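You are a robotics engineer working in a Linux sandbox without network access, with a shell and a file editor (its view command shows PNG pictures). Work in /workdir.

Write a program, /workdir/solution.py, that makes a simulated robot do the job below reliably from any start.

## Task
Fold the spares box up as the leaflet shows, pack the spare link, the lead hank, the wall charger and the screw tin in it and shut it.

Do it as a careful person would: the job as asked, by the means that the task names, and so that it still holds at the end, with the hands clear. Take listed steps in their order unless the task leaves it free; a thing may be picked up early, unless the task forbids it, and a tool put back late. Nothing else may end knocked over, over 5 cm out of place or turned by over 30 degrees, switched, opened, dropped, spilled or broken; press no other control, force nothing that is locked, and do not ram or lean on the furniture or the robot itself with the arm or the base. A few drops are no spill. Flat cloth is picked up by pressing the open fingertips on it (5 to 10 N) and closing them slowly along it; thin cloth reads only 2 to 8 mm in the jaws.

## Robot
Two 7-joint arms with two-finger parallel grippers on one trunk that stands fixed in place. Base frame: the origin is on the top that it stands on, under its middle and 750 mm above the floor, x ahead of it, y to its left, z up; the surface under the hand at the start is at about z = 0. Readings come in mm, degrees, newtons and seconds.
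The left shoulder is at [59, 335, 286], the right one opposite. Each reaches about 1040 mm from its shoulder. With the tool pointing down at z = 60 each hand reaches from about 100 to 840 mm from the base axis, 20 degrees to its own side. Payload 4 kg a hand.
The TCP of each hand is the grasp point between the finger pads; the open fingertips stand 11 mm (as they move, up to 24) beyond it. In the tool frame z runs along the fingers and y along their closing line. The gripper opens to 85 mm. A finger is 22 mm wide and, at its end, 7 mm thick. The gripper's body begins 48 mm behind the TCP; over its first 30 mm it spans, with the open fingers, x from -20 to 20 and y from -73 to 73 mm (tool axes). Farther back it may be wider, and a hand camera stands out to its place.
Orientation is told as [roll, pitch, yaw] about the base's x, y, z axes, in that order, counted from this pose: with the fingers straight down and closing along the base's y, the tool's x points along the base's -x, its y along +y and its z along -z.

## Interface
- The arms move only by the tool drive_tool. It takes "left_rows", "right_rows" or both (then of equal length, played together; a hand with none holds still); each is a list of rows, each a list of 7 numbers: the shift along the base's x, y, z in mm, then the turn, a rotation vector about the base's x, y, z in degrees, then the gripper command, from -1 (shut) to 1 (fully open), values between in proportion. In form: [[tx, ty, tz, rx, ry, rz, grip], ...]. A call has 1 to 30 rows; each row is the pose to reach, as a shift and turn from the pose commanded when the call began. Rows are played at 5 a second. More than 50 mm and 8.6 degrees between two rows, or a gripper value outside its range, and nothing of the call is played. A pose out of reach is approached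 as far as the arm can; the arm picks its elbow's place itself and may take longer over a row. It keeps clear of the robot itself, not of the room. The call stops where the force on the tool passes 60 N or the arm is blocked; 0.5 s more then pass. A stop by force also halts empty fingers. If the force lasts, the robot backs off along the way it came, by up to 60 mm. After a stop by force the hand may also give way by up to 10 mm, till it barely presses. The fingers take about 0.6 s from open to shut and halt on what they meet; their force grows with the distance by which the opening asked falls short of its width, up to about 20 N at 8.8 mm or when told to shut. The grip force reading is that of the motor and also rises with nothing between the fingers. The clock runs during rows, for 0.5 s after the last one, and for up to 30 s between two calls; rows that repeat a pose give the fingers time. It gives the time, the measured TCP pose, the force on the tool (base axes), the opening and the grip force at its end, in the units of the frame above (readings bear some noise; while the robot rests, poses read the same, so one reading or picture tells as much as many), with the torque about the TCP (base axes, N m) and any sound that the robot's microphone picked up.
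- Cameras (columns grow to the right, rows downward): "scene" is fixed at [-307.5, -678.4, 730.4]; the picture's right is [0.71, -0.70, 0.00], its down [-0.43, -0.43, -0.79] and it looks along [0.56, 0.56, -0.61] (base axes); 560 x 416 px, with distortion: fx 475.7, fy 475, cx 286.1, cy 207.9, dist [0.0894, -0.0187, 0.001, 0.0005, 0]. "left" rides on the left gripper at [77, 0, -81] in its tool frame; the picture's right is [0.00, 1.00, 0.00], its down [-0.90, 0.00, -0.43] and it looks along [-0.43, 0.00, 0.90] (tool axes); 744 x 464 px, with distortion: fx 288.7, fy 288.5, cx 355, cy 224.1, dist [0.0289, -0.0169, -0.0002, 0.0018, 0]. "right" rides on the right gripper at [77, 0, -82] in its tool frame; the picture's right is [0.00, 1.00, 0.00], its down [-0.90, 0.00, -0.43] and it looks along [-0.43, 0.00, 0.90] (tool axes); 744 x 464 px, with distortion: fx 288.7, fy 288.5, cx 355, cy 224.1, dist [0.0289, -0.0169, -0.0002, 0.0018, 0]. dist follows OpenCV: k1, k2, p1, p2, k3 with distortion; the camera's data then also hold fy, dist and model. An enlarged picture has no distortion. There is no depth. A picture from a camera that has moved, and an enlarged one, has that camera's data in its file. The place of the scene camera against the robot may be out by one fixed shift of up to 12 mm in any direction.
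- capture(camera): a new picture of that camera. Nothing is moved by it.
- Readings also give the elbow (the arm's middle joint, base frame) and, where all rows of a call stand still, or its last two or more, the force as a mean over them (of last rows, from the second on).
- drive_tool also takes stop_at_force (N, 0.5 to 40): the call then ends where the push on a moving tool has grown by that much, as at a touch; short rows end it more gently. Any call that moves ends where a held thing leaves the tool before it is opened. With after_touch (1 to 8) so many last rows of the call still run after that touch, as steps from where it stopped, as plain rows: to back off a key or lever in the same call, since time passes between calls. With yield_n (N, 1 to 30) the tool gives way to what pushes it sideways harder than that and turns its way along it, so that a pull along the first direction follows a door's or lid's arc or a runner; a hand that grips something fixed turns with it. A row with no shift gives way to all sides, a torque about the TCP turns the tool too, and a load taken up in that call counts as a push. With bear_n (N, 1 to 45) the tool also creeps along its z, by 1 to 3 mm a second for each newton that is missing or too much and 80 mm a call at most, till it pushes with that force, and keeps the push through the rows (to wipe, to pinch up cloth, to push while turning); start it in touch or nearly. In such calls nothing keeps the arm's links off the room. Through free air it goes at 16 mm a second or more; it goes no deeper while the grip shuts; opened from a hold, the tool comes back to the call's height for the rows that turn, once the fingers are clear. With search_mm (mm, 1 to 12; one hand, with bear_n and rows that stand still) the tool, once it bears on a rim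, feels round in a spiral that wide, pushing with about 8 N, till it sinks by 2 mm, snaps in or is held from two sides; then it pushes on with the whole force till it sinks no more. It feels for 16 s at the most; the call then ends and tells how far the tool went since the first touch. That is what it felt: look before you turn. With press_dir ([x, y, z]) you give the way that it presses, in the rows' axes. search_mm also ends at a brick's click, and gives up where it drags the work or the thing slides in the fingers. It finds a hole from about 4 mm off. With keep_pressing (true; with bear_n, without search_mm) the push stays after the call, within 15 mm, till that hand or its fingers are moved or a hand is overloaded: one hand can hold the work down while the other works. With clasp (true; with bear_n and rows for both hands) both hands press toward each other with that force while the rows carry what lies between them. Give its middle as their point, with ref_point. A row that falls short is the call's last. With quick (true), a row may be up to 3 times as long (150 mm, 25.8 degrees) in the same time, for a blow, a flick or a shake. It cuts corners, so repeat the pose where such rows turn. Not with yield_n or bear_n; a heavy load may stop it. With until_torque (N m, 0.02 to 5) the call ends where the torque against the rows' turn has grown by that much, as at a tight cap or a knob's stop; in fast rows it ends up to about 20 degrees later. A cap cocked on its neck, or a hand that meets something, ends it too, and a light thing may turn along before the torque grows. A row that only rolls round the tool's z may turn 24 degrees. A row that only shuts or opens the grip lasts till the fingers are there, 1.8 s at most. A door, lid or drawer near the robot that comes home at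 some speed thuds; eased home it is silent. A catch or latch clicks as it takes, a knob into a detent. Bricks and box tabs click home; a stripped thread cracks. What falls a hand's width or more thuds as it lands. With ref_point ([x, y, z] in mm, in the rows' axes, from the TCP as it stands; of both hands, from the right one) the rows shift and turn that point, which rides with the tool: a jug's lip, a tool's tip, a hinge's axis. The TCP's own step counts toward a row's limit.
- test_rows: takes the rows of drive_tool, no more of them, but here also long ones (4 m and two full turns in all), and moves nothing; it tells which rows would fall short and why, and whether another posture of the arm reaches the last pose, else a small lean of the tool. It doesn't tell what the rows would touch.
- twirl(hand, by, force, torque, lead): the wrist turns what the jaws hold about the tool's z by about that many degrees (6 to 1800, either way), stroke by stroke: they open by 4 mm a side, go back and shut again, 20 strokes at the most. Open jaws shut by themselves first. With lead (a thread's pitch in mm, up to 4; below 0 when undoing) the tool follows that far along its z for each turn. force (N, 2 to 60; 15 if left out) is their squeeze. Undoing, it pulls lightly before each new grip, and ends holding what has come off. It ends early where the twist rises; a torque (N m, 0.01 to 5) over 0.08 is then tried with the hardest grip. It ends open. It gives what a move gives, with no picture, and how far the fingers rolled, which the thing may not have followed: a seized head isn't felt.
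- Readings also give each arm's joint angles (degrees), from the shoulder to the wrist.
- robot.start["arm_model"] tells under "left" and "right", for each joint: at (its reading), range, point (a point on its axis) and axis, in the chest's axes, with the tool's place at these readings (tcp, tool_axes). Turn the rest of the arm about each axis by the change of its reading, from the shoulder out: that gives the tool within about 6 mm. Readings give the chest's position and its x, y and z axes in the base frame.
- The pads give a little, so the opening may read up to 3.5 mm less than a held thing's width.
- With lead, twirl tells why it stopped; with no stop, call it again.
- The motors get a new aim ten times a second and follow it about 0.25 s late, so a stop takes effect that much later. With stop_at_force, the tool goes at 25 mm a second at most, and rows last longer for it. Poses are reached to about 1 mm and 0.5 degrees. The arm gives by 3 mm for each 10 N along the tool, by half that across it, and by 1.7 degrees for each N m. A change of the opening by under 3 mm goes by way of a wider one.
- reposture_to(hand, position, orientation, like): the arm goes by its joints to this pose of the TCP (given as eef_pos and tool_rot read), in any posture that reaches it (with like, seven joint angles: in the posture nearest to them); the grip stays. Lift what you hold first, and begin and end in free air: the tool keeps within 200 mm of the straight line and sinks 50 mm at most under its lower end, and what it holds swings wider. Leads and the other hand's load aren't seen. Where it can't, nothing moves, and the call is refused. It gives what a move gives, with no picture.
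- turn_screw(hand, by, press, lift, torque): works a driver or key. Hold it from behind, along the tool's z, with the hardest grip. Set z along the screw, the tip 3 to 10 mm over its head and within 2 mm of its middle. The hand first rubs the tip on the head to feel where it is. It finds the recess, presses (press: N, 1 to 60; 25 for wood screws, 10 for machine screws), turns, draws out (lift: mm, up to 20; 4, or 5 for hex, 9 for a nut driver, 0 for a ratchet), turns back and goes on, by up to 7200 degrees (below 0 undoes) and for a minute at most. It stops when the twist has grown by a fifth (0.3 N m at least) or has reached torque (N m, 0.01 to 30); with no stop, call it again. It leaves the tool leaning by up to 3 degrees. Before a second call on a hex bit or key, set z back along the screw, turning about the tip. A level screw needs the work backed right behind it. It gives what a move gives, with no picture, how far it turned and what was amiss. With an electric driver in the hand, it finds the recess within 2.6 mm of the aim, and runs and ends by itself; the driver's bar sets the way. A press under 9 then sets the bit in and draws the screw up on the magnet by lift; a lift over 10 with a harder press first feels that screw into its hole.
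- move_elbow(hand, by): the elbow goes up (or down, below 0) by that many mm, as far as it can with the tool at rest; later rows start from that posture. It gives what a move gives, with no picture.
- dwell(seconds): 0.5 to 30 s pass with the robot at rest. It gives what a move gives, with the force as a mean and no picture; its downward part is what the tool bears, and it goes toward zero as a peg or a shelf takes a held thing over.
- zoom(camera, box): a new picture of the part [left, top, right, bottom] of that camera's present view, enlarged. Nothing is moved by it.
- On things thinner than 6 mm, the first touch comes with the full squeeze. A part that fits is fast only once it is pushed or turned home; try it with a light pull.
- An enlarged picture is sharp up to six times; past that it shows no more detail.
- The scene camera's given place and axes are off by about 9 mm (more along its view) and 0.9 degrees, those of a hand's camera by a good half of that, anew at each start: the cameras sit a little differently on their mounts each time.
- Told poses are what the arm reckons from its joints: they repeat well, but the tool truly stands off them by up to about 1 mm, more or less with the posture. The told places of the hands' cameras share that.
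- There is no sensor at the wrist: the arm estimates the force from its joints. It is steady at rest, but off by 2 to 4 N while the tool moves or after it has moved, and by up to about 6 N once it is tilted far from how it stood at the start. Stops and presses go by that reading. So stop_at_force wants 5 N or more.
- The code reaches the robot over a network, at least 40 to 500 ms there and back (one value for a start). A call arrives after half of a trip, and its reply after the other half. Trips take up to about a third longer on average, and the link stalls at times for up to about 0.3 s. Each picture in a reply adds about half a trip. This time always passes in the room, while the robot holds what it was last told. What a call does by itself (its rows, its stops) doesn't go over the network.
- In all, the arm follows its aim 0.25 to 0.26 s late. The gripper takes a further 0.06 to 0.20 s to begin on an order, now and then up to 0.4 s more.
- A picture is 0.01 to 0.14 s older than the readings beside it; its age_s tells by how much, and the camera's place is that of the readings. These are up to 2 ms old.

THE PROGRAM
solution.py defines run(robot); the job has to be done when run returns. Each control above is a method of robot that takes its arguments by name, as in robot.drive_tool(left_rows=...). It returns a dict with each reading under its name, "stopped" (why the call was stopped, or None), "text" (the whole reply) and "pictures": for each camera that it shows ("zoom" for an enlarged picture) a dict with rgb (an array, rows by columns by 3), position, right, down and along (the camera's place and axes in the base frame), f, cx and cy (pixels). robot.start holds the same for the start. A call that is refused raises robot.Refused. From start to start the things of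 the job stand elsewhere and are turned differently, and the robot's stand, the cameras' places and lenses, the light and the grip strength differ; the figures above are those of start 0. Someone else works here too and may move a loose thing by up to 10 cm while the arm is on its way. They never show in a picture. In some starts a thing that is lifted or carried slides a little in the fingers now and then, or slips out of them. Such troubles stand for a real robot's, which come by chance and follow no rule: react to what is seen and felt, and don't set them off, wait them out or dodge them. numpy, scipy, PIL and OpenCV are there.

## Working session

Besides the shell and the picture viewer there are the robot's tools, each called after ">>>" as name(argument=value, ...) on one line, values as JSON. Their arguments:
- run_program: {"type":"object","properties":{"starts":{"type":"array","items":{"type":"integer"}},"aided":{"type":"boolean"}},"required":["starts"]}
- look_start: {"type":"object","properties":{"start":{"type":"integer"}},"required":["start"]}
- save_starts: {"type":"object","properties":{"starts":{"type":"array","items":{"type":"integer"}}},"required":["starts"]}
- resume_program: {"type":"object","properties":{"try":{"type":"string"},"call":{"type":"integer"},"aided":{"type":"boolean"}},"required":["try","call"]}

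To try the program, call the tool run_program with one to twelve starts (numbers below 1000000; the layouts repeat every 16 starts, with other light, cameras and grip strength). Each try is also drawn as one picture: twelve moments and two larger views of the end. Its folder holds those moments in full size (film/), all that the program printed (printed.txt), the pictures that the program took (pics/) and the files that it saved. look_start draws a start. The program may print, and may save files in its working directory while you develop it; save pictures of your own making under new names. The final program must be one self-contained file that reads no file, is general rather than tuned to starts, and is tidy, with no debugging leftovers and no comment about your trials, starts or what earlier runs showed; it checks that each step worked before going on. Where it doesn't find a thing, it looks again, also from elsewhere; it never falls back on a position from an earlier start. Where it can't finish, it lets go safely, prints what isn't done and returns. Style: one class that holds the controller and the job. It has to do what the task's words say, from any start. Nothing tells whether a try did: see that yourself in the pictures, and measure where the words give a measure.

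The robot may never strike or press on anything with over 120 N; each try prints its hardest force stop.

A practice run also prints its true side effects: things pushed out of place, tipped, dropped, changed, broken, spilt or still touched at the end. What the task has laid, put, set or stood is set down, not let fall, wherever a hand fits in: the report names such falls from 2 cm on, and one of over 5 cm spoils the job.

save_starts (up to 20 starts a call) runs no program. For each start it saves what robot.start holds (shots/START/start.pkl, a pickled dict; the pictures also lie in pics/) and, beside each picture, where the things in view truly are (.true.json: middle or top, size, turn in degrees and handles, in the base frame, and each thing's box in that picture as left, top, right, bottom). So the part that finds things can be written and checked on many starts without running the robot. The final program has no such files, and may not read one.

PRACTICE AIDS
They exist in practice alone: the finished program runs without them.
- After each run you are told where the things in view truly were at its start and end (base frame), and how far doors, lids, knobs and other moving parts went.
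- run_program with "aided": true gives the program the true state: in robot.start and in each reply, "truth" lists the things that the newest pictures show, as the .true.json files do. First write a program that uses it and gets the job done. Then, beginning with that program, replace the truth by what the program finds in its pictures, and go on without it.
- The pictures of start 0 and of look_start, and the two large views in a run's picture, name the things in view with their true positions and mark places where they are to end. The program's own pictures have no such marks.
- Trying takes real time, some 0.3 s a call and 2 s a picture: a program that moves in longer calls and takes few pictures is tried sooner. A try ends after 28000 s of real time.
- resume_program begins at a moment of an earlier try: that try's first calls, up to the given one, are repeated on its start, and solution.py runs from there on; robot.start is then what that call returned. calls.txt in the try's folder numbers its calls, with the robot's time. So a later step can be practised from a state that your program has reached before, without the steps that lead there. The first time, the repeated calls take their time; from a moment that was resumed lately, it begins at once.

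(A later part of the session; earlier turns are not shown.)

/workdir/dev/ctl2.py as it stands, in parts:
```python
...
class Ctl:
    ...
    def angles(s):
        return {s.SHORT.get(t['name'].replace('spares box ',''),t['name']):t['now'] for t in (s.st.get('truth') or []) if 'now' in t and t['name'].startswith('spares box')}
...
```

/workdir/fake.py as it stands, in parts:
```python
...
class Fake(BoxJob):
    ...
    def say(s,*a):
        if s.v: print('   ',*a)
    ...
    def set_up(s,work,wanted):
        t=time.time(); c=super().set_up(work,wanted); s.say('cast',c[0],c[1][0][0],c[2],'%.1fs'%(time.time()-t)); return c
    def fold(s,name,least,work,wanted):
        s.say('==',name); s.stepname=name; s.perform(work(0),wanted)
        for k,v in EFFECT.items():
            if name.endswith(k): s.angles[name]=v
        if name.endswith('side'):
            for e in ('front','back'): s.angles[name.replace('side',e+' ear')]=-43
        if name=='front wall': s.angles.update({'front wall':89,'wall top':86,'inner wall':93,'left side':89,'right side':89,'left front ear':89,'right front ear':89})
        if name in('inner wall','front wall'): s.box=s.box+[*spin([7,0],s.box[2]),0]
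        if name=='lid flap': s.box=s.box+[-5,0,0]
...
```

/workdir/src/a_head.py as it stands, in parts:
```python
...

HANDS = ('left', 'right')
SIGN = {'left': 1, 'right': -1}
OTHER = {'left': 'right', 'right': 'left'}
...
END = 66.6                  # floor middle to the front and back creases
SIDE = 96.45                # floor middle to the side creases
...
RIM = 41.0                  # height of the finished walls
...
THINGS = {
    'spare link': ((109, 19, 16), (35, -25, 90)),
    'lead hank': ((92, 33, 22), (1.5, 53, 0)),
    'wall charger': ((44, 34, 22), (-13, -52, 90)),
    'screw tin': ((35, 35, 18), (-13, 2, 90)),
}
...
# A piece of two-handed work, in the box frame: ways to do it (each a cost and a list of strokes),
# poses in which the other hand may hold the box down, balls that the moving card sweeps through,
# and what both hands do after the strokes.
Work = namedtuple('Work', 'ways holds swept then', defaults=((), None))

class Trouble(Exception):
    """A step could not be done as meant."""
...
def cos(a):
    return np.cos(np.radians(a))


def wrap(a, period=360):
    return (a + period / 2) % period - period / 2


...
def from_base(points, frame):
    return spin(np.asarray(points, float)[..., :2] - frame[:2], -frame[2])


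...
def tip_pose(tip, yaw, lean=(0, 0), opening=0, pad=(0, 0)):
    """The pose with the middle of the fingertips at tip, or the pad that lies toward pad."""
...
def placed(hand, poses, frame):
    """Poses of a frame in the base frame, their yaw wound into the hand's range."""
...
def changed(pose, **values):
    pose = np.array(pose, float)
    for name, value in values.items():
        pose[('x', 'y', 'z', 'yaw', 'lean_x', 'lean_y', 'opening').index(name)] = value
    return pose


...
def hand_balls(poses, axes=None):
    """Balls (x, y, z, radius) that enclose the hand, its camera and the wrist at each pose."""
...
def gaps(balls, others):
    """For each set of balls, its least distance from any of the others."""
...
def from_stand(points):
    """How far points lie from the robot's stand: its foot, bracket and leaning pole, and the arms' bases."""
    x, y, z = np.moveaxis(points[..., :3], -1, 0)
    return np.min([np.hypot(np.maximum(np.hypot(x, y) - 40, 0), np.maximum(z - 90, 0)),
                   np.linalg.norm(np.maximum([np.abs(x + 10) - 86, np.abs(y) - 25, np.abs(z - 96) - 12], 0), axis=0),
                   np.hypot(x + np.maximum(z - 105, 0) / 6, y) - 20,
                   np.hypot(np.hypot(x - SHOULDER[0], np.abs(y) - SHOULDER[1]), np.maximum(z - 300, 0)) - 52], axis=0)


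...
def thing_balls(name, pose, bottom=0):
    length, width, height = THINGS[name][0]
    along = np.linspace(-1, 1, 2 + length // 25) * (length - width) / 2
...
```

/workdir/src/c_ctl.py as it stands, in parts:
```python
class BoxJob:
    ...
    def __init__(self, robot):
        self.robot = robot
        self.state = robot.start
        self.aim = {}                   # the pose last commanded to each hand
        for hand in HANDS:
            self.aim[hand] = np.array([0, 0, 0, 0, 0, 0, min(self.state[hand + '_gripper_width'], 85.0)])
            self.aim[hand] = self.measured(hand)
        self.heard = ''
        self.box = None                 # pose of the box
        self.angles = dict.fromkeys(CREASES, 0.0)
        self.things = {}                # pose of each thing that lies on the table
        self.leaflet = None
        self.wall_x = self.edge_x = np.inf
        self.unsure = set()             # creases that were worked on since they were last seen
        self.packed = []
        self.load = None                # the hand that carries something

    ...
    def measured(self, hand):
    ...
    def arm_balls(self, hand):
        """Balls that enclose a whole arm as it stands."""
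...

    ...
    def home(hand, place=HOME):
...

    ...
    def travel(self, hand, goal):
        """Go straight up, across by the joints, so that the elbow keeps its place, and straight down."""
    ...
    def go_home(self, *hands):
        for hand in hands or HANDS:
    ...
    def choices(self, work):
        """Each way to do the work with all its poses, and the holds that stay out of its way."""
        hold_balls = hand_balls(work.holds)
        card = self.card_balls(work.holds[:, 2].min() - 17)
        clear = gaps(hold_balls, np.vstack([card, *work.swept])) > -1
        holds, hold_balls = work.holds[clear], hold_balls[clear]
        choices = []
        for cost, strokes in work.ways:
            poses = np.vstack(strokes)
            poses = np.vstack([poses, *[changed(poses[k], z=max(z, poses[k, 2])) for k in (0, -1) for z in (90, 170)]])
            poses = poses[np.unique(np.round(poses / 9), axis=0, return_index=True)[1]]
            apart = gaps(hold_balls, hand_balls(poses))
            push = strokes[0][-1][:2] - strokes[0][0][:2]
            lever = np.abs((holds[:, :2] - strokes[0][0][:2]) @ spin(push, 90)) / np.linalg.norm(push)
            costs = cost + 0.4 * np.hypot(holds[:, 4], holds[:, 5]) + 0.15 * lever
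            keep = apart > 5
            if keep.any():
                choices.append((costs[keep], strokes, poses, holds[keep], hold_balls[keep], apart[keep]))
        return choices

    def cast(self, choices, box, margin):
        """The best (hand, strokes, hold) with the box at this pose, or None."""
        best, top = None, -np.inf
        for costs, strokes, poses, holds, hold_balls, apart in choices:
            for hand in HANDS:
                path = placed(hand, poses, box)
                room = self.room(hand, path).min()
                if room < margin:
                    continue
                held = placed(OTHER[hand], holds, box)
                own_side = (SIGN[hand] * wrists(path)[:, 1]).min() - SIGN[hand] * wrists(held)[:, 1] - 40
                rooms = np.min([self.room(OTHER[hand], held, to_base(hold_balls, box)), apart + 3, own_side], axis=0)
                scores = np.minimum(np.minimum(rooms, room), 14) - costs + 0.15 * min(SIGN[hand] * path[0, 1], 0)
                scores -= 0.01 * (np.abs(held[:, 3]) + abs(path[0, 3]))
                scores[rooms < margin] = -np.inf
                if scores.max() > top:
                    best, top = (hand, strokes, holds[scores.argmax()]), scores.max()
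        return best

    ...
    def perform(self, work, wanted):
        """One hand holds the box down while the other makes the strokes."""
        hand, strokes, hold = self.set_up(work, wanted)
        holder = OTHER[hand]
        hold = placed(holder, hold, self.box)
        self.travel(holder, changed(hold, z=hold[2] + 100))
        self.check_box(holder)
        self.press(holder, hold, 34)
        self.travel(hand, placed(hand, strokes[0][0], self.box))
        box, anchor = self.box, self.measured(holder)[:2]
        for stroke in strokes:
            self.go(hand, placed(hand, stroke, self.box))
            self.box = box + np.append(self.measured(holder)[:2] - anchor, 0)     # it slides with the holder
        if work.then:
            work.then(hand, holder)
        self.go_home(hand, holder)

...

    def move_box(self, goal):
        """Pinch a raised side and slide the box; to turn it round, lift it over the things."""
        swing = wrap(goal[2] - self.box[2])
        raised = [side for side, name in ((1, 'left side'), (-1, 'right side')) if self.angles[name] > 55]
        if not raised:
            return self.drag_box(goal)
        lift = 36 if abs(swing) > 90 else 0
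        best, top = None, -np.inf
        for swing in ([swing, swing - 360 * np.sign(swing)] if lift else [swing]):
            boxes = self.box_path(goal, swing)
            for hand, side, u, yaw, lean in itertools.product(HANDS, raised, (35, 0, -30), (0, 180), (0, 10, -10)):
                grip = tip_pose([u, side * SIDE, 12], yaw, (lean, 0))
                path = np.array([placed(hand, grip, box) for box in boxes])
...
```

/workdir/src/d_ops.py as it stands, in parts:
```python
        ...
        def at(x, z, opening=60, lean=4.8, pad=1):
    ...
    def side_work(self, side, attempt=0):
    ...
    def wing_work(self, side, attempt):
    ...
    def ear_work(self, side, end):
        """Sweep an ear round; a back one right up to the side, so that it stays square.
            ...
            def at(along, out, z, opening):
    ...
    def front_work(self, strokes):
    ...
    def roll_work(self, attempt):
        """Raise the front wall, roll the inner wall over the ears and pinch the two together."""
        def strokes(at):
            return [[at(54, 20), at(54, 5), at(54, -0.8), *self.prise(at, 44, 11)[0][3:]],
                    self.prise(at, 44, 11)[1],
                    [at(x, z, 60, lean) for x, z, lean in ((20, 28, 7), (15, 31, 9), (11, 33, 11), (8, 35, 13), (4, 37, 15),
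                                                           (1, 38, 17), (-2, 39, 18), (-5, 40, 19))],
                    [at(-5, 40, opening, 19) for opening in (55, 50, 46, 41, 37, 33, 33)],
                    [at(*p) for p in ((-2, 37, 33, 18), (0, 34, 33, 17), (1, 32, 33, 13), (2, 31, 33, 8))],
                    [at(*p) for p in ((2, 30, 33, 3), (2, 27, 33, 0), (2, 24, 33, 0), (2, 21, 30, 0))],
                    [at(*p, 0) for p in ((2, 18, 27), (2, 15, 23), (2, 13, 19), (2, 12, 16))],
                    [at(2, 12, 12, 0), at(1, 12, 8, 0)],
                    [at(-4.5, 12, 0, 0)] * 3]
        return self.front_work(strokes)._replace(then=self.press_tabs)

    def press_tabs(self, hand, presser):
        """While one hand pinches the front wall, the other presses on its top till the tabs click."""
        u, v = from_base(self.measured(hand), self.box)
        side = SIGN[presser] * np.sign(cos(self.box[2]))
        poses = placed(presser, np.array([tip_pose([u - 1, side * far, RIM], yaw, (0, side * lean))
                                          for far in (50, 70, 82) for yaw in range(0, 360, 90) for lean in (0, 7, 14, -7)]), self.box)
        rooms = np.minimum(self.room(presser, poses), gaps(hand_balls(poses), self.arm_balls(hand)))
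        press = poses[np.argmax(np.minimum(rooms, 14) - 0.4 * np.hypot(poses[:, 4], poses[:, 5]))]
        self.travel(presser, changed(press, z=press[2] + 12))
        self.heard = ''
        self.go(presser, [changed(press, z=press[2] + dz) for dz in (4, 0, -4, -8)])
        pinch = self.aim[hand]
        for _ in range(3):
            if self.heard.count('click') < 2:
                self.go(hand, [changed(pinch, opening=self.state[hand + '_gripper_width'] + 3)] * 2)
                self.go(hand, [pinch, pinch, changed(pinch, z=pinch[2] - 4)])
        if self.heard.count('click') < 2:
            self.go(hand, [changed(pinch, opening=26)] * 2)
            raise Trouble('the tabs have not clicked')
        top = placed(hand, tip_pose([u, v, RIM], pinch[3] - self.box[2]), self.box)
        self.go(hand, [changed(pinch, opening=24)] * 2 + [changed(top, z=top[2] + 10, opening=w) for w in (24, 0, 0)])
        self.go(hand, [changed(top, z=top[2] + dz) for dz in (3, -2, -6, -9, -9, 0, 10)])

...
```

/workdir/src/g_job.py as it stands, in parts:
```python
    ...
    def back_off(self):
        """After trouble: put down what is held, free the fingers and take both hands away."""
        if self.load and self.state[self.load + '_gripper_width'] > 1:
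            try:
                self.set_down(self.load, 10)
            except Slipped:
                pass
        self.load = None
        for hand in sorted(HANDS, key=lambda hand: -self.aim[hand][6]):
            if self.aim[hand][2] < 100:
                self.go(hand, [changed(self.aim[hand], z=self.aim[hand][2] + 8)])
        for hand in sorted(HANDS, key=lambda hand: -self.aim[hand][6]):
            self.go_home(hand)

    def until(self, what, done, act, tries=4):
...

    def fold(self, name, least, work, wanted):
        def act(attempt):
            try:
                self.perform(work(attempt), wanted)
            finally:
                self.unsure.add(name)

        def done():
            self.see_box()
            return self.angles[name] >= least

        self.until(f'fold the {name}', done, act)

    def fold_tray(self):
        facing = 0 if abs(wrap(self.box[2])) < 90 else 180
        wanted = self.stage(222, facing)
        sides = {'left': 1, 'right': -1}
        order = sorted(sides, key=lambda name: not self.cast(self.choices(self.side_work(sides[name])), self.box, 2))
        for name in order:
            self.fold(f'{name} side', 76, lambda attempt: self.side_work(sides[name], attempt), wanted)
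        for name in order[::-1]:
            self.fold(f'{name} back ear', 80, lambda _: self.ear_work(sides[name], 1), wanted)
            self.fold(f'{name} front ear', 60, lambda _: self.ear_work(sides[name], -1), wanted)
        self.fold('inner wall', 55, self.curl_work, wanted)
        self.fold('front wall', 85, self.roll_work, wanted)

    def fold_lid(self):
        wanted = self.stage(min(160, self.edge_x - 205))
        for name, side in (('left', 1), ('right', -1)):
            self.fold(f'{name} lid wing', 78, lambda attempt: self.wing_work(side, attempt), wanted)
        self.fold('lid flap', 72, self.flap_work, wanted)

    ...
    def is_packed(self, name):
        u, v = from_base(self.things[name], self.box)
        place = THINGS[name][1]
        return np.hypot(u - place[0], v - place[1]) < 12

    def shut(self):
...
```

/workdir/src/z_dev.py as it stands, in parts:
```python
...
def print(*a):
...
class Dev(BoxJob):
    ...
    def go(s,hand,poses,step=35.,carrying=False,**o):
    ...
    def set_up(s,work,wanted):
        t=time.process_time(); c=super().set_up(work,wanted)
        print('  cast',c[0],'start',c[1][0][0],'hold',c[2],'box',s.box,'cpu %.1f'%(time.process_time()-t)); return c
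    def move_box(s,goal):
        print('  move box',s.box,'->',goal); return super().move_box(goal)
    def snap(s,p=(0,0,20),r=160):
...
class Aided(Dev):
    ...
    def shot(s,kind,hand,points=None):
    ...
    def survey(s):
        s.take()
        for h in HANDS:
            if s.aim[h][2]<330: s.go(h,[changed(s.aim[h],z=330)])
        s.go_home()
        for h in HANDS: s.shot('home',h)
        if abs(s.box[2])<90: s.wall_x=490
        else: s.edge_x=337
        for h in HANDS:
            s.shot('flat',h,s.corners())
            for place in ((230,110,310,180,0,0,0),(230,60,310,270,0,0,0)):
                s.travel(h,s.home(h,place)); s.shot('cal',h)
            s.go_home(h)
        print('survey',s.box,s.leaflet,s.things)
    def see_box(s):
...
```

View /workdir/start0/pics/000_scene.png

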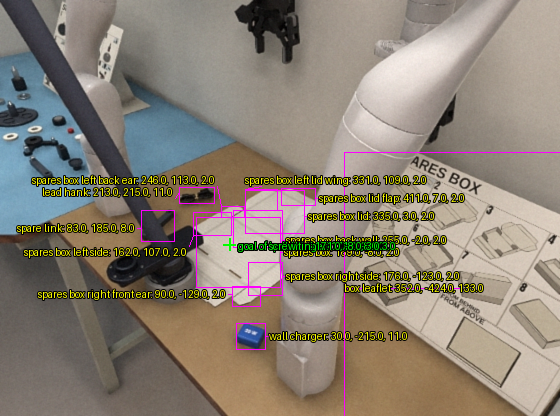

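```bash
cd /workdir && grep -v swing runs/061_start0/log.txt | cut -c1-190 | sed -n '1,175p'
```

```text
   2 r p(200,-256,330) e(-1,0,0) F(1,0,-1) w85 g0   >>  box[168.9  -8.    3.7]
survey [169.   -7.9   3.6] [ 352. -424.   -1.] {'spare link': array([ 83., 185.,  21.]), 'lead hank': array([213., 215., -23.]), 'wall charger': array([  30., -215.,  -66.]), 'screw tin': ar
== fold the left side call 19
  move box [168.9  -8.    3.6] -> [222.  28.   0.]
  96 l p(45,0,118) e(0,0,-0) F(1,-0,1) w60 g0   >> 
 101 l p(98,28,21) e(-2,-2,3) F(-4,-0,8) w61 g2   >>  box[210.4  10.8   2.7]
 104 l p(45,-0,140) e(-0,-0,-0) F(0,1,1) w0 g16   >> 
  cast left start [ 45.  112.1  30.4   0.    0.    4.8  60. ] hold [  0.  -50.   27.1 180.    0.    0.    0. ] box [210.6  11.    2.7] cpu 0.8
 123 r p(-0,-50,127) e(-0,0,0) F(1,-0,-1) w0 g16   >> 
 126 r p(-1,-51,26) e(-1,-1,6) F(-2,-4,17) w0 g10   >> 
 127 r p(-1,-51,26) e(-1,-1,12) F(-3,-6,34) w0 g10   >> 
 134 l p(45,113,31) e(0,1,0) F(-1,1,2) w60 g0   >> 
 137 l p(45,102,20) e(-0,10,0) F(5,18,5) w65 g10   >> 
 139 l p(45,93,45) e(-0,8,1) F(3,15,4) w64 g8   >> SL=42
 141 l p(45,118,26) e(-0,-0,0) F(-0,1,2) w46 g0   >> SL=18
 144 l p(44,79,53) e(-1,2,-1) F(-0,5,-1) w46 g1   >> SL=84
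 147 l p(44,48,32) e(-1,5,6) F(-1,11,17) w52 g7   >> SL=160 eLB=-78 eLF=-78
 150 l p(45,89,78) e(-0,0,-0) F(0,1,1) w47 g0   >> SL=84 eLB=-38 eLF=-38
 152 l p(45,89,140) e(0,-0,0) F(-0,1,-0) w0 g15   >> 
 158 r p(-0,-50,140) e(-0,-0,-0) F(-0,-0,-0) w0 g16   >> 
  seen {'SL': 84.5, 'eLF': -37.8, 'eLB': -37.8}
== fold the right side call 48
  cast right start [  20.  -112.1   30.4    0.     0.    -4.8   60. ] hold [23.3 56.6 26.  45.   8.  16.   0. ] box [210.6  11.2   2.6] cpu 0.7
 178 l p(23,57,126) e(-0,1,0) F(-1,2,1) w0 g16   >> 
 181 l p(22,57,28) e(-1,0,9) F(-4,3,30) w0 g10   >> 
 183 l p(22,57,28) e(-1,0,11) F(-4,3,36) w0 g10   >> 
 189 r p(20,-112,31) e(0,-0,0) F(-1,0,-1) w60 g0   >> 
 192 r p(19,-102,20) e(-1,-10,0) F(3,-17,3) w65 g10   >> 
 195 r p(18,-92,45) e(-2,-7,0) F(2,-11,5) w64 g8   >> SR=42 box[210.4  12.6   2.1]
 196 r p(20,-118,26) e(0,-0,0) F(1,-1,-1) w46 g0   >> SR=18
 199 r p(19,-79,53) e(-1,-2,-2) F(0,-5,-3) w46 g2   >> SR=84
 202 r p(19,-51,33) e(-1,-8,7) F(1,-15,18) w53 g11   >> SR=154 eRB=-51 eRF=-51
 204 r p(20,-90,79) e(-0,-1,0) F(1,-1,-1) w46 g0   >> SR=82 eRB=-36 eRF=-36
 207 r p(20,-89,140) e(-0,0,0) F(0,1,-2) w0 g16   >> 
 213 l p(22,56,140) e(-0,0,-0) F(-1,2,1) w0 g15   >> 
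  seen {'SL': 84.4, 'eLF': -37.7, 'eLB': -37.7, 'SR': 81.9, 'eRF': -36.0, 'eRB': -36.0}
== fold the right back ear call 67
  cast right start [  89.1 -117.3   32.     0.     0.    -3.    36. ] hold [-25.   45.   27.1   0.    0.    0.    0. ] box [210.6  12.6   2.1] cpu 1.6
 225 l p(-26,45,127) e(-1,-0,-0) F(-0,1,0) w0 g15   >> 
 228 l p(-25,45,26) e(-0,0,6) F(-0,4,22) w0 g10   >> 
 229 l p(-25,45,26) e(-0,0,10) F(-1,5,32) w0 g10   >> 
 235 r p(88,-117,32) e(-1,-0,0) F(-0,0,-0) w36 g0   >> 
 240 r p(32,-85,49) e(1,4,1) F(4,4,0) w0 g16   >> SR=80 eRB=172
 242 r p(90,-79,48) e(-0,-0,0) F(0,1,-1) w0 g15   >> eRB=92
 244 r p(90,-78,140) e(-0,0,0) F(1,-1,-1) w0 g15   >> 
 249 l p(-25,45,139) e(-0,-0,-1) F(-0,0,0) w0 g15   >> 
  seen {'SL': 84.4, 'eLF': -37.7, 'eLB': -37.7, 'SR': 80.3, 'eRF': -35.8, 'eRB': 91.5}
== fold the right front ear call 82
  cast right start [ -89.2 -114.8   30.1    0.     0.     3.    36. ] hold [ 25.   45.   27.1 135.    0.    0.    0. ] box [210.6  12.2   2. ] cpu 1.4
 268 l p(24,45,126) e(-1,0,-1) F(1,2,1) w0 g16   >> 
 271 l p(24,45,27) e(-1,0,6) F(-2,4,19) w0 g10   >> 
 272 l p(24,45,26) e(-1,0,11) F(-4,6,33) w0 g10   >> 
 278 r p(-89,-114,30) e(-0,0,0) F(-0,1,-0) w36 g0   >> 
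 282 r p(-46,-68,48) e(-0,0,-0) F(-0,-1,-1) w0 g16   >> SR=72 eRF=134 box[211.6  10.8   2.6]
 284 r p(-90,-76,48) e(0,-0,0) F(1,-1,0) w0 g16   >> eRF=70
 286 r p(-90,-76,140) e(-0,-0,0) F(1,-0,-2) w0 g16   >> 
 292 l p(24,46,139) e(-0,0,-1) F(-1,-0,0) w0 g15   >> 
  seen {'SL': 84.4, 'eLF': -37.7, 'eLB': -37.7, 'SR': 72.0, 'eRF': 69.5, 'eRB': 91.4}
== fold the left back ear call 97
  cast left start [ 89.  118.3  32.    0.    0.    3.   36. ] hold [-25.  -45.   27.1   0.    0.    0.    0. ] box [211.8  10.8   2.4] cpu 1.7
 310 r p(-25,-45,127) e(0,-0,-0) F(-1,-2,-1) w0 g16   >> 
 314 r p(-25,-45,26) e(-0,-0,6) F(-1,-3,18) w0 g10   >> 
 315 r p(-25,-45,26) e(-0,-0,12) F(-2,-5,34) w0 g11   >> 
 321 l p(88,118,32) e(-1,-0,-0) F(1,1,1) w36 g0   >> 
 325 l p(32,85,49) e(2,-5,1) F(3,-7,1) w0 g15   >> SL=80 eLB=172
 328 l p(90,79,48) e(-0,0,0) F(-0,0,-0) w0 g15   >> eLB=92
 330 l p(90,79,140) e(-0,0,-0) F(-1,1,0) w0 g16   >> 
 335 r p(-25,-45,140) e(-0,0,0) F(-1,-0,-1) w0 g16   >> 
  seen {'SL': 80.7, 'eLF': -37.4, 'eLB': 91.5, 'SR': 72.0, 'eRF': 69.5, 'eRB': 91.4}
== fold the left front ear call 112
  cast left start [-85.6 114.6  28.8   0.    9.   -6.   36. ] hold [ 28.3 -48.3  26.7   0.    8.   -8.    0. ] box [211.6  11.2   2.6] cpu 1.6
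 347 r p(28,-49,127) e(-0,-0,0) F(-0,-0,-0) w0 g16   >> 
 350 r p(29,-48,27) e(0,-0,8) F(-4,-4,20) w0 g10   >> 
 351 r p(29,-48,27) e(0,-0,12) F(-5,-4,31) w0 g10   >> 
 357 l p(-86,115,29) e(-1,1,1) F(1,-0,2) w36 g0   >> 
 361 l p(-42,67,48) e(-0,-0,0) F(-2,-0,2) w0 g16   >> eLF=142
 363 l p(-86,75,47) e(1,0,-0) F(0,1,0) w0 g16   >> SL=78 eLF=74
 365 l p(-87,75,140) e(-0,0,-0) F(-0,1,-0) w0 g15   >> 
 370 r p(28,-49,140) e(-0,-0,-0) F(1,-1,-1) w0 g16   >> 
  seen {'SL': 77.5, 'eLF': 73.8, 'eLB': 91.5, 'SR': 72.0, 'eRF': 69.5, 'eRB': 91.4}
== fold the inner wall call 127
  move box [212.2  11.8   2.4] -> [212.  68.  -8.]
  carry spare link [ 83. 185.  21.] ('right', array([ 83. , 185. ,  28.3,  21. ,   0. ,   0. ,  19. ]), array([275. , 285. ,  27.3,   0. ,   0. ,   0. ,  19. ])) cpu 1.0
 391 r p(-122,179,120) e(-1,0,-0) F(-0,-0,-2) w35 g0   >> 
 392 r p(-122,178,120) e(-1,-0,-0) F(0,-1,-2) w35 g0   >> 
 394 r p(-122,179,54) e(-0,0,0) F(-1,0,0) w35 g0   >> 
 396 r p(-122,179,28) e(-0,0,-0) F(1,-1,-0) w35 g0   >> 
 398 r p(-122,178,28) e(-0,-0,-0) F(1,-1,-1) w19 g21   >> 
 401 r p(74,270,76) e(-0,-0,0) F(1,0,-1) w19 g19   >> 
 402 r p(74,271,51) e(-0,1,0) F(0,1,-2) w19 g20   >> 
 404 r p(74,270,28) e(-0,-0,1) F(-1,1,0) w19 g20   >> 
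 406 r p(74,270,27) e(0,0,0) F(-1,-0,-1) w30 g0   >> 
 409 r p(74,270,140) e(-0,0,-0) F(0,-1,-0) w0 g15   >> 
  move box [212.2  11.8   2.4] -> [212.  68.  -8.]
 425 l p(35,101,136) e(-0,0,-1) F(-0,2,1) w36 g0   >> 
 427 l p(35,101,36) e(0,1,0) F(0,1,1) w36 g0   >> 
 429 l p(35,96,36) e(0,-0,0) F(-0,1,2) w3 g15   >> SL=90
 432 l p(54,145,36) e(-0,0,0) F(-0,1,0) w3 g15   >>  box[211.   68.7  -8.2]
 434 l p(35,100,36) e(-0,-0,0) F(0,1,1) w36 g0   >> SL=85
 436 l p(35,101,140) e(-0,0,0) F(1,0,-0) w0 g16   >> 
  cast right start [-124.    12.    30.4  270.    -4.8    0.    60. ] hold [ 24.6  31.6  25.3 180.   16.   16.    0. ] box [211.   69.   -8.4] cpu 8.4
 453 l p(24,31,125) e(-0,-0,-0) F(0,2,2) w0 g16   >> 
 456 l p(24,32,28) e(-0,0,9) F(-4,3,29) w0 g10   >> 
 457 l p(24,32,27) e(-0,0,11) F(-4,3,36) w0 g11   >> 
 469 r p(-124,12,30) e(-0,0,-0) F(0,-1,-1) w60 g0   >> 
 473 r p(-114,12,20) e(-11,0,0) F(-15,-2,2) w64 g9   >>  box[213.2  68.4  -8.1]
 474 r p(-113,12,30) e(-11,-0,1) F(-15,-1,1) w64 g9   >> h2=6 h3=6 box[214.8  68.   -7.9]
 476 r p(-110,12,37) e(-11,-0,2) F(-17,-2,2) w65 g10   >> h2=12 h3=12
 477 r p(-102,12,42) e(-11,0,3) F(-15,-2,8) w65 g10   >> h2=20 h3=23
 478 r p(-92,12,45) e(-8,-0,5) F(-13,-3,12) w65 g10   >> h3=43
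 480 r p(-80,12,45) e(-5,-0,7) F(-6,-5,17) w65 g9   >> h2=11 h3=71
 482 r p(-119,12,29) e(-0,0,-0) F(1,-1,0) w60 g0   >> h2=4 h3=25
 484 r p(-90,12,47) e(-2,-0,1) F(-4,-1,1) w61 g2   >> h1=3 h2=13 h3=60
 486 r p(-73,12,46) e(-2,0,2) F(-5,-1,3) w62 g3   >> h2=17 h3=89
 487 r p(-60,12,35) e(-1,0,3) F(-2,-0,4) w61 g3   >> eRF=75 h1=-0 h3=132
 488 r p(-56,13,27) e(-1,1,2) F(-3,-1,4) w61 g2   >> eLF=81 eRF=70 h2=15 h3=154
 490 r p(-92,12,53) e(0,-0,0) F(1,-1,-0) w60 g0   >> SR=64 eLF=74 eRF=66 h2=7 h3=80
 493 r p(-93,12,140) e(-0,0,0) F(1,-2,-0) w0 g14   >> 
 504 l p(20,32,140) e(-0,-0,-0) F(-0,2,-1) w0 g17   >> 
  seen {'h2': 6.9, 'h3': 79.6, 'SL': 84.0, 'eLF': 73.8, 'eLB': 91.4, 'SR': 63.8, 'eRF': 66.2, 'eRB': 91.3}
== fold the front wall call 180
  cast left start [-92.3 -12.   41.4  90.   -4.8   0.   60. ] hold [ 24.6 -31.6  25.3 270.   16.  -16.    0. ] box [215.   68.3  -7.7] cpu 3.4
 527 r p(24,-32,125) e(-1,0,-0) F(-1,0,0) w0 g15   >> 
 530 r p(24,-32,28) e(-1,-0,9) F(-3,-2,23) w0 g10   >> 
 531 r p(24,-32,28) e(-1,-0,13) F(-4,-4,34) w0 g10   >> 
 542 l p(-93,-12,42) e(-1,0,0) F(1,1,2) w60 g0   >> 
 546 l p(-78,-11,20) e(-7,1,0) F(-15,1,4) w64 g9   >>  box[217.2  68.6  -8.1]
 548 l p(-67,-10,48) e(-5,2,-0) F(-13,1,6) w64 g8   >> SL=82 h1=40 h2=10 h3=83 box[219.6  69.   -8.7]
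 551 l p(-41,-12,67) e(-1,-0,-1) F(-6,2,-1) w62 g4   >> SL=78 SR=67 eLF=106 eRF=105 h1=93 h2=6 h3=72
 553 l p(-54,-12,67) e(-1,0,-0) F(-2,1,3) w34 g2   >> SL=75 eLF=112 eRF=107
 556 l p(-51,-12,66) e(4,-0,9) F(5,3,25) w36 g7   >> SR=71 eLF=119 eRF=111 h1=97 h3=78
 560 l p(-52,-13,46) e(2,-1,2) F(1,1,6) w39 g1   >> SL=73 SR=73 eLF=82 eRF=82 h1=71 h2=8 h3=92 box[235.   66.6  -7.2]
 562 l p(-60,-13,38) e(1,-1,1) F(0,1,6) w45 g0   >> eLF=79 eRF=79 h1=61 h3=96
 564 l p(-63,-13,37) e(1,-1,1) F(1,2,5) w46 g1   >> h1=58
 565 l p(-62,-13,37) e(-0,-1,1) F(0,2,5) w45 g1   >> 
 568 r p(20,-33,139) e(-1,0,-1) F(-0,-0,-1) w0 g14   >> eLF=77 eRF=77 h3=98
REFUSED reposture_to it found no way there; nothing moved
REFUSED reposture_to it found no way there; nothing moved
REFUSED reposture_to it found no way there; nothing moved
REFUSED reposture_to it found no way there; nothing moved
REFUSED reposture_to it found no way there; nothing moved
REFUSED reposture_to it found no way there; nothing moved
REFUSED reposture_to it found no way there; nothing moved
REFUSED reposture_to it found no way there; nothing moved
REFUSED reposture_to it found no way there; nothing moved
REFUSED reposture_to it found no way there; nothing moved
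REFUSED reposture_to it found no way there; nothing moved
REFUSED reposture_to it found no way there; nothing moved
REFUSED reposture_to it found no way there; nothing moved
While trying to fold the front wall: the right hand has no free way.
time: 596.3
left_eef_pos: [155.9, 63.7, 36.7]
left_tool_rot: [-0.2, 0.1, 82.3]
left_wrist_force: [-0.4, -0.2, 6.7]
left_wrist_torque: [0.02, 0.16, -0.11]
left_gripper_width: 43.6
left_grip_force: 0.8
left_joint angles: [59.3, 30.7, -14.1, 136.3, 28.7, 15.4, -1.6]
left_elbow: [174.0, 148.9, 648.2]
right_eef_pos: [144.6, -10.0, 240.0]
right_tool_rot: [0.3, -13.9, 82.0]
right_wrist_force: [0.9, -1.7, -0.4]
right_wrist_torque: [0.22, 0.24, 0.12]
right_gripper_width: 0.0
right_grip_force: 14.9
right_joint angles: [65.7, -1.1, -6.7, 123.0, -3.9, 44.4, -167.9]
right_elbow: [61.1, -339.9, 706.9]
chest position: [-0.0, -0.1, 285.8]
chest axes: [[1.0, 0.0, 0.0], [0.0, 1.0, 0.0], [0.0, 0.0, 1.0]]
 598 l p(-62,-12,45) e(-0,-0,1) F(-1,1,5) w36 g4   >> SL=76 SR=76
 603 l p(-68,14,100) e(0,0,0) F(1,1,0) w0 g17 stopped in row 3 (left hand): the force on the tool passed its limit a  >> h1=54 h3=80
```

```bash
cd /workdir && cp -r src src_bak2 && python3 - <<'E'
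import re
def sub(f,a,b,n=1):
    s=open(f).read(); assert s.count(a)>=1,(f,a); open(f,'w').write(s.replace(a,b,n))
sub('src/a_head.py',"np.maximum([np.abs(x + 10) - 86, np.abs(y) - 25, np.abs(z - 96) - 12], 0)","np.maximum([np.abs(x + 10) - 78, np.abs(y) - 18, np.abs(z - 96) - 6], 0)")
sub('src/a_head.py',"""# poses in which the other hand may hold the box down, balls that the moving card sweeps through,
# and what both hands do after the strokes.
Work = namedtuple('Work', 'ways holds swept then', defaults=((), None))""","""# poses in which the other hand may hold the box down, balls that the moving card sweeps through,
# and poses in which the other hand may press the tabs home after the strokes.
Work = namedtuple('Work', 'ways holds swept presses', defaults=((), None))""")
sub('src/c_ctl.py',"""            keep = apart > 5
            if keep.any():
                choices.append((costs[keep], strokes, poses, holds[keep], hold_balls[keep], apart[keep]))""",
"""            keep = apart > 5
            presses = work.presses
            if presses is not None:
                presses = presses[gaps(hand_balls(presses), hand_balls(strokes[-1])) > 5]
            if keep.any() and (presses is None or len(presses)):
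                choices.append((costs[keep], strokes, poses, holds[keep], hold_balls[keep], apart[keep], presses))""")
sub('src/c_ctl.py',"""        \"\"\"The best (hand, strokes, hold) with the box at this pose, or None.\"\"\"
        best, top = None, -np.inf
        for costs, strokes, poses, holds, hold_balls, apart in choices:
            for hand in HANDS:
                path = placed(hand, poses, box)
                room = self.room(hand, path).min()
                if room < margin:
                    continue
""","""        \"\"\"The best (hand, strokes, hold, press) with the box at this pose, or None.\"\"\"
        best, top = None, -np.inf
        for costs, strokes, poses, holds, hold_balls, apart, presses in choices:
            for hand in HANDS:
                path = placed(hand, poses, box)
                room, press = self.room(hand, path).min(), None
                if presses is not None and room >= margin:
                    pressing = placed(OTHER[hand], presses, box)
                    rooms = np.minimum(self.room(OTHER[hand], pressing), SIGN[hand] * (path[0, 1] - pressing[:, 1]) - 60)
                    pick = np.argmax(np.minimum(rooms, 14) - 0.3 * np.abs(presses[:, 5]) - 0.01 * np.abs(pressing[:, 3]))
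                    room, press = min(room, rooms[pick]), presses[pick]
                if room < margin:
                    continue
""")
sub('src/c_ctl.py',"best, top = (hand, strokes, holds[scores.argmax()]), scores.max()","best, top = (hand, strokes, holds[scores.argmax()], press), scores.max()")
sub('src/c_ctl.py',"hand, strokes, hold = self.set_up(work, wanted)","hand, strokes, hold, press = self.set_up(work, wanted)")
sub('src/c_ctl.py',"""        if work.then:
            work.then(hand, holder)
""","""        if press is not None:
            self.press_tabs(hand, press)
""")
sub('src/c_ctl.py',"""    def move_box(self, goal):
        \"\"\"Pinch a raised side and slide the box; to turn it round, lift it over the things.\"\"\"
        swing = wrap(goal[2] - self.box[2])
        raised = [side for side, name in ((1, 'left side'), (-1, 'right side')) if self.angles[name] > 55]
""","""    def move_box(self, goal, sides=SIDES):
        \"\"\"Pinch a raised side, which squares it, and slide the box; to turn it round, lift it over the things.\"\"\"
        swing = wrap(goal[2] - self.box[2])
        raised = [SIGN[name] for name in sides if self.angles[name + ' side'] > 55]
""")
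sub('src/a_head.py',"HANDS = ('left', 'right')","HANDS = SIDES = ('left', 'right')")
sub('src/d_ops.py',"""((20, 28, 7), (15, 31, 9), (11, 33, 11), (8, 35, 13), (4, 37, 15),
                                                           (1, 38, 17), (-2, 39, 18), (-5, 40, 19))],
                    [at(-5, 40, opening, 19) for opening in (55, 50, 46, 41, 37, 33, 33)],
                    [at(*p) for p in ((-2, 37, 33, 18), (0, 34, 33, 17), (1, 32, 33, 13), (2, 31, 33, 8))],""",
"""((20, 28, 7), (15, 31, 9), (11, 33, 11), (8, 35, 13), (5, 37, 15),
                                                           (3, 38, 17), (1, 39, 18), (-1, 40, 19))],
                    [at(-1, 40, opening, 19) for opening in (55, 50, 46, 42, 39, 36, 36)],
                    [at(*p) for p in ((0, 37, 35, 18), (1, 34, 34, 17), (2, 32, 34, 13), (2, 31, 33, 8))],""")
sub('src/d_ops.py',"""        return self.front_work(strokes)._replace(then=self.press_tabs)

    def press_tabs(self, hand, presser):
        \"\"\"While one hand pinches the front wall, the other presses on its top till the tabs click.\"\"\"
        u, v = from_base(self.measured(hand), self.box)
        side = SIGN[presser] * np.sign(cos(self.box[2]))
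        poses = placed(presser, np.array([tip_pose([u - 1, side * far, RIM], yaw, (0, side * lean))
                                          for far in (50, 70, 82) for yaw in range(0, 360, 90) for lean in (0, 7, 14, -7)]), self.box)
        rooms = np.minimum(self.room(presser, poses), gaps(hand_balls(poses), self.arm_balls(hand)))
        press = poses[np.argmax(np.minimum(rooms, 14) - 0.4 * np.hypot(poses[:, 4], poses[:, 5]))]
        self.travel(presser, changed(press, z=press[2] + 12))
""","""        presses = [tip_pose([-END, side * v, RIM], yaw, (0, side * lean))
                   for side, v, yaw, lean in itertools.product((1, -1), (50, 70, 80), range(0, 360, 90), (0, 7, 14, -7))]
        return self.front_work(strokes)._replace(presses=np.array(presses))

    def press_tabs(self, hand, press):
        \"\"\"While one hand pinches the front wall, the other presses on its top till the tabs click.\"\"\"
        if not 4 < self.state[hand + '_gripper_width'] < 17:
            raise Trouble('the inner wall has not rolled over')
        presser = OTHER[hand]
        u, v = from_base(self.measured(hand), self.box)
        press = placed(presser, changed(press, x=u - 1), self.box)
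        self.travel(presser, changed(press, z=press[2] + 12))
""")
sub('src/d_ops.py',"""            self.go(hand, [changed(pinch, opening=26)] * 2)
            raise Trouble('the tabs have not clicked')""","""            raise Trouble('the tabs have not clicked')""")
sub('src/g_job.py',"""        for hand in sorted(HANDS, key=lambda hand: -self.aim[hand][6]):
            if self.aim[hand][2] < 100:
                self.go(hand, [changed(self.aim[hand], z=self.aim[hand][2] + 8)])
        for hand in sorted(HANDS, key=lambda hand: -self.aim[hand][6]):
            self.go_home(hand)
""","""        for hand in HANDS:
            width = self.state[hand + '_gripper_width']
            if self.aim[hand][2] < 100:
                eased = changed(self.aim[hand], z=self.measured(hand)[2] + 4, opening=min(width + 14, 85) * (width > 1))
                self.go(hand, [eased] * 3)
        self.go_home(*sorted(HANDS, key=lambda hand: -self.aim[hand][2]))
""")
sub('src/g_job.py',"""    def fold(self, name, least, work, wanted):
        def act(attempt):
            try:
""","""    def fold(self, name, least, work, wanted):
        def act(attempt):
            try:
                for side in SIDES:
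                    if name == 'front wall' and self.angles[side + ' side'] < 82:
                        self.move_box(self.box, [side])
                        self.unsure.add(side + ' side')
                        self.see_box()
""")
sub('src/g_job.py',"""        sides = {'left': 1, 'right': -1}
        order = sorted(sides, key=lambda name: not self.cast(self.choices(self.side_work(sides[name])), self.box, 2))
        for name in order:
            self.fold(f'{name} side', 76, lambda attempt: self.side_work(sides[name], attempt), wanted)
        for name in order[::-1]:
            self.fold(f'{name} back ear', 80, lambda _: self.ear_work(sides[name], 1), wanted)
            self.fold(f'{name} front ear', 60, lambda _: self.ear_work(sides[name], -1), wanted)
""","""        order = sorted(SIDES, key=lambda name: not self.cast(self.choices(self.side_work(SIGN[name])), self.box, 2))
        for name in order:
            self.fold(f'{name} side', 76, lambda attempt: self.side_work(SIGN[name], attempt), wanted)
        for name in order[::-1]:
            self.fold(f'{name} back ear', 80, lambda _: self.ear_work(SIGN[name], 1), wanted)
            self.fold(f'{name} front ear', 55, lambda _: self.ear_work(SIGN[name], -1), wanted)
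""")
sub('src/g_job.py',"""        for name, side in (('left', 1), ('right', -1)):
            self.fold(f'{name} lid wing', 78, lambda attempt: self.wing_work(side, attempt), wanted)""","""        for name in SIDES:
            self.fold(f'{name} lid wing', 78, lambda attempt: self.wing_work(SIGN[name], attempt), wanted)""")
sub('src/g_job.py',"""        u, v = from_base(self.things[name], self.box)
        place = THINGS[name][1]
        return np.hypot(u - place[0], v - place[1]) < 12
""","""        balls = thing_balls(name, self.things[name])
        return bool((np.abs(from_base(balls, self.box) - (2, 0)) + balls[:, 3:] < (END - 2, SIDE)).all())
""")
sub('src/z_dev.py',"""            for place in ((230,110,310,180,0,0,0),(230,60,310,270,0,0,0)):
                s.travel(h,s.home(h,place)); s.shot('cal',h)
            s.go_home(h)
""","")
sub('src/z_dev.py',"""    def move_box(s,goal):
        print('  move box',s.box,'->',goal); return super().move_box(goal)""","""    def move_box(s,goal,*a):
        print('  move box',s.box,'->',goal,*a); return super().move_box(goal,*a)""")
sub('src/z_dev.py',"'hold',c[2],","'hold',c[2],'press',c[3],")
sub('fake.py',"""    def move_box(s,goal):
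        s.width=3; s.say('move',s.box,'->',goal); b=s.box.copy(); super().move_box(goal)""","""    def move_box(s,goal,*a):
        s.width=3; s.say('move',s.box,'->',goal); b=s.box.copy(); super().move_box(goal,*a)""")
sub('fake.py',"s.say('==',name); s.stepname=name; s.perform(work(0),wanted)","""s.say('==',name); s.stepname=name
        if name=='front wall':
            for k in SIDES: s.move_box(s.box,[k])
            s.width=9
        s.perform(work(0),wanted)""")
sub('fake.py',"c[0],c[1][0][0],c[2],","c[0],c[1][0][0],c[2],c[3],")
E
./mk2.sh t4.py; export OMP_NUM_THREADS=1; (python3 fake.py 0 v > /tmp/f0.txt 2>&1 &) ; python3 fake.py 2 v 2>&1 | cut -c1-220; sleep 3; cut -c1-220 /tmp/f0.txt
```

```text
    == left side
    move [160.8  -2.9 180.8] -> [222.  28. 180.]
    cast right [-20.  112.1  30.4 180.    0.    4.8  60. ] [-23.3 -56.6  26.  225.   -8.  -16.    0. ] None 0.7s
    == right side
    cast left [ -45.  -112.1   30.4 -180.     0.    -4.8   60. ] [ 20.   50.   27.1 180.    0.    0.    0. ] None 0.6s
    == right back ear
    cast left [  85.  -117.9   28.8  180.    -9.     6.    36. ] [-25.   48.4  26.9 180.    0.    8.    0. ] None 1.7s
    == right front ear
    cast left [ -88.5 -121.4   32.   180.     0.    -3.    36. ] [ 25.   45.   27.1 180.    0.    0.    0. ] None 1.5s
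    == left back ear
    cast right [ 88.5 119.   30.1 180.    0.   -3.   36. ] [-25.  -45.   27.1 315.    0.    0.    0. ] None 1.4s
    == left front ear
    cast right [-88.5 121.4  32.  180.    0.    3.   36. ] [ 25.  -45.   27.1 180.    0.    0.    0. ] None 1.4s
    == inner wall
    cast left [-124.   -35.    30.4   90.    -4.8    0.    60. ] [ 21.3  28.3  26.7 225.    8.    8.    0. ] None 3.0s
    == front wall
    move [215.  28. 180.] -> [215.  28. 180.]
    move [215.  28. 180.] -> [215.  28. 180.]
    cast right [-92.3  55.   41.4 270.   -4.8   0.   60. ] [ 24.6  21.7  26.  270.   16.   -8.    0. ] [-66.6 -80.   65.1 180.    0.    0.    0. ] 3.5s
    == left lid wing
    move [208.  28. 180.] -> [132.  28.   0.]
    cast left [176.   97.7  30.4   0.    0.    4.8  60. ] [185.  -53.4  26.9 315.    0.   -8.    0. ] None 0.7s
    == right lid wing
    cast right [176.  -97.7  30.4   0.    0.   -4.8  60. ] [185.   53.4  26.9  45.    0.    8.    0. ] None 0.2s
    == lid flap
    cast left [234.9  30.   30.4 -90.    4.8   0.   60. ] [153.4 -53.3  26.    0.  -16.   -8.    0. ] None 0.9s
    carry spare link [ 208. -195.  178.] 1 ('left', array([ 208. , -195. ,   28.3,  178. ,    0. ,    0. ,   19. ]), array([162. ,   3. ,  30.3,  90. ,   0. ,   0. ,  19. ])) 0.3s
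    carry lead hank [  42. -208.  150.] 1 ('left', array([  42. , -208. ,   28.9,  -30. ,    0. ,    0. ,   33. ]), array([128.5,  81. ,  30.9,   0. ,   0. ,   0. ,  33. ])) 0.2s
    carry wall charger [270. 207. 126.] 1 ('left', array([274.7, 200.6,  29.4, 126. ,  11.8, -16.2,  34. ]), array([114. , -32. ,  31.4,  90. ,  -0. , -20. ,  34. ])) 0.4s
    carry screw tin [ 88. 246.  84.] 1 ('right', array([  94.4,  241.3,   28.3, -216. ,   16.2,  -11.8,   35. ]), array([114. ,  37.9,  30.3, -90. ,  -0. ,  20. ,  35. ])) 0.5s
    == lid
    move [127.  28.   0.] -> [175.  38.   0.]
    cast left [211.8  40.   33.4  90.    4.8   0.   60. ] [-69.1 -83.4  64.8   0.   -6.   -8.    0. ] None 0.3s
2 ok calls 298 rows 1056 cpu 21 [175.  38.   0.] ['drag', 'move', 'move', 'link', 'hank', 'charger', 'tin', 'move'] settles 85
       lim 2 inner wall left [297.  63.  38. 270. -14.   0.  60.] [  69.   33.   14.  132.   26.    9. -173.]
    == left side
    move [169.   -7.9   3.8] -> [222.  28.   0.]
    cast left [ 45.  112.1  30.4   0.    0.    4.8  60. ] [-20.  -50.   27.1   0.    0.    0.    0. ] None 0.7s
    == right side
    cast right [  20.  -112.1   30.4    0.     0.    -4.8   60. ] [23.3 56.6 26.  45.   8.  16.   0. ] None 0.7s
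    == right back ear
    cast right [  88.5 -121.4   32.     0.     0.    -3.    36. ] [-25.   45.   27.1   0.    0.    0.    0. ] None 1.5s
    == right front ear
    cast right [ -88.5 -119.    30.1    0.     0.     3.    36. ] [ 25.   45.   27.1 135.    0.    0.    0. ] None 1.2s
    == left back ear
    cast left [ 88.5 121.4  32.    0.    0.    3.   36. ] [-25.  -45.   27.1   0.    0.    0.    0. ] None 1.4s
    == left front ear
    cast left [-85.  117.9  28.8   0.    9.   -6.   36. ] [ 25.  -48.4  26.9   0.    0.   -8.    0. ] None 1.2s
    == inner wall
    move [222.  28.   0.] -> [212.  58.  -8.]
    cast right [-124.    12.    30.4  270.    -4.8    0.    60. ] [ 24.6  31.6  25.3 180.   16.   16.    0. ] None 4.4s
    == front wall
    move [218.9  57.   -8. ] -> [218.9  57.   -8. ]
    move [218.9  57.   -8. ] -> [218.9  57.   -8. ]
0 TROUBLE there is no room to work on the box calls 136 rows 474 cpu 21 [218.9  57.   -8. ] ['drag', 'move', 'move'] settles 39
```

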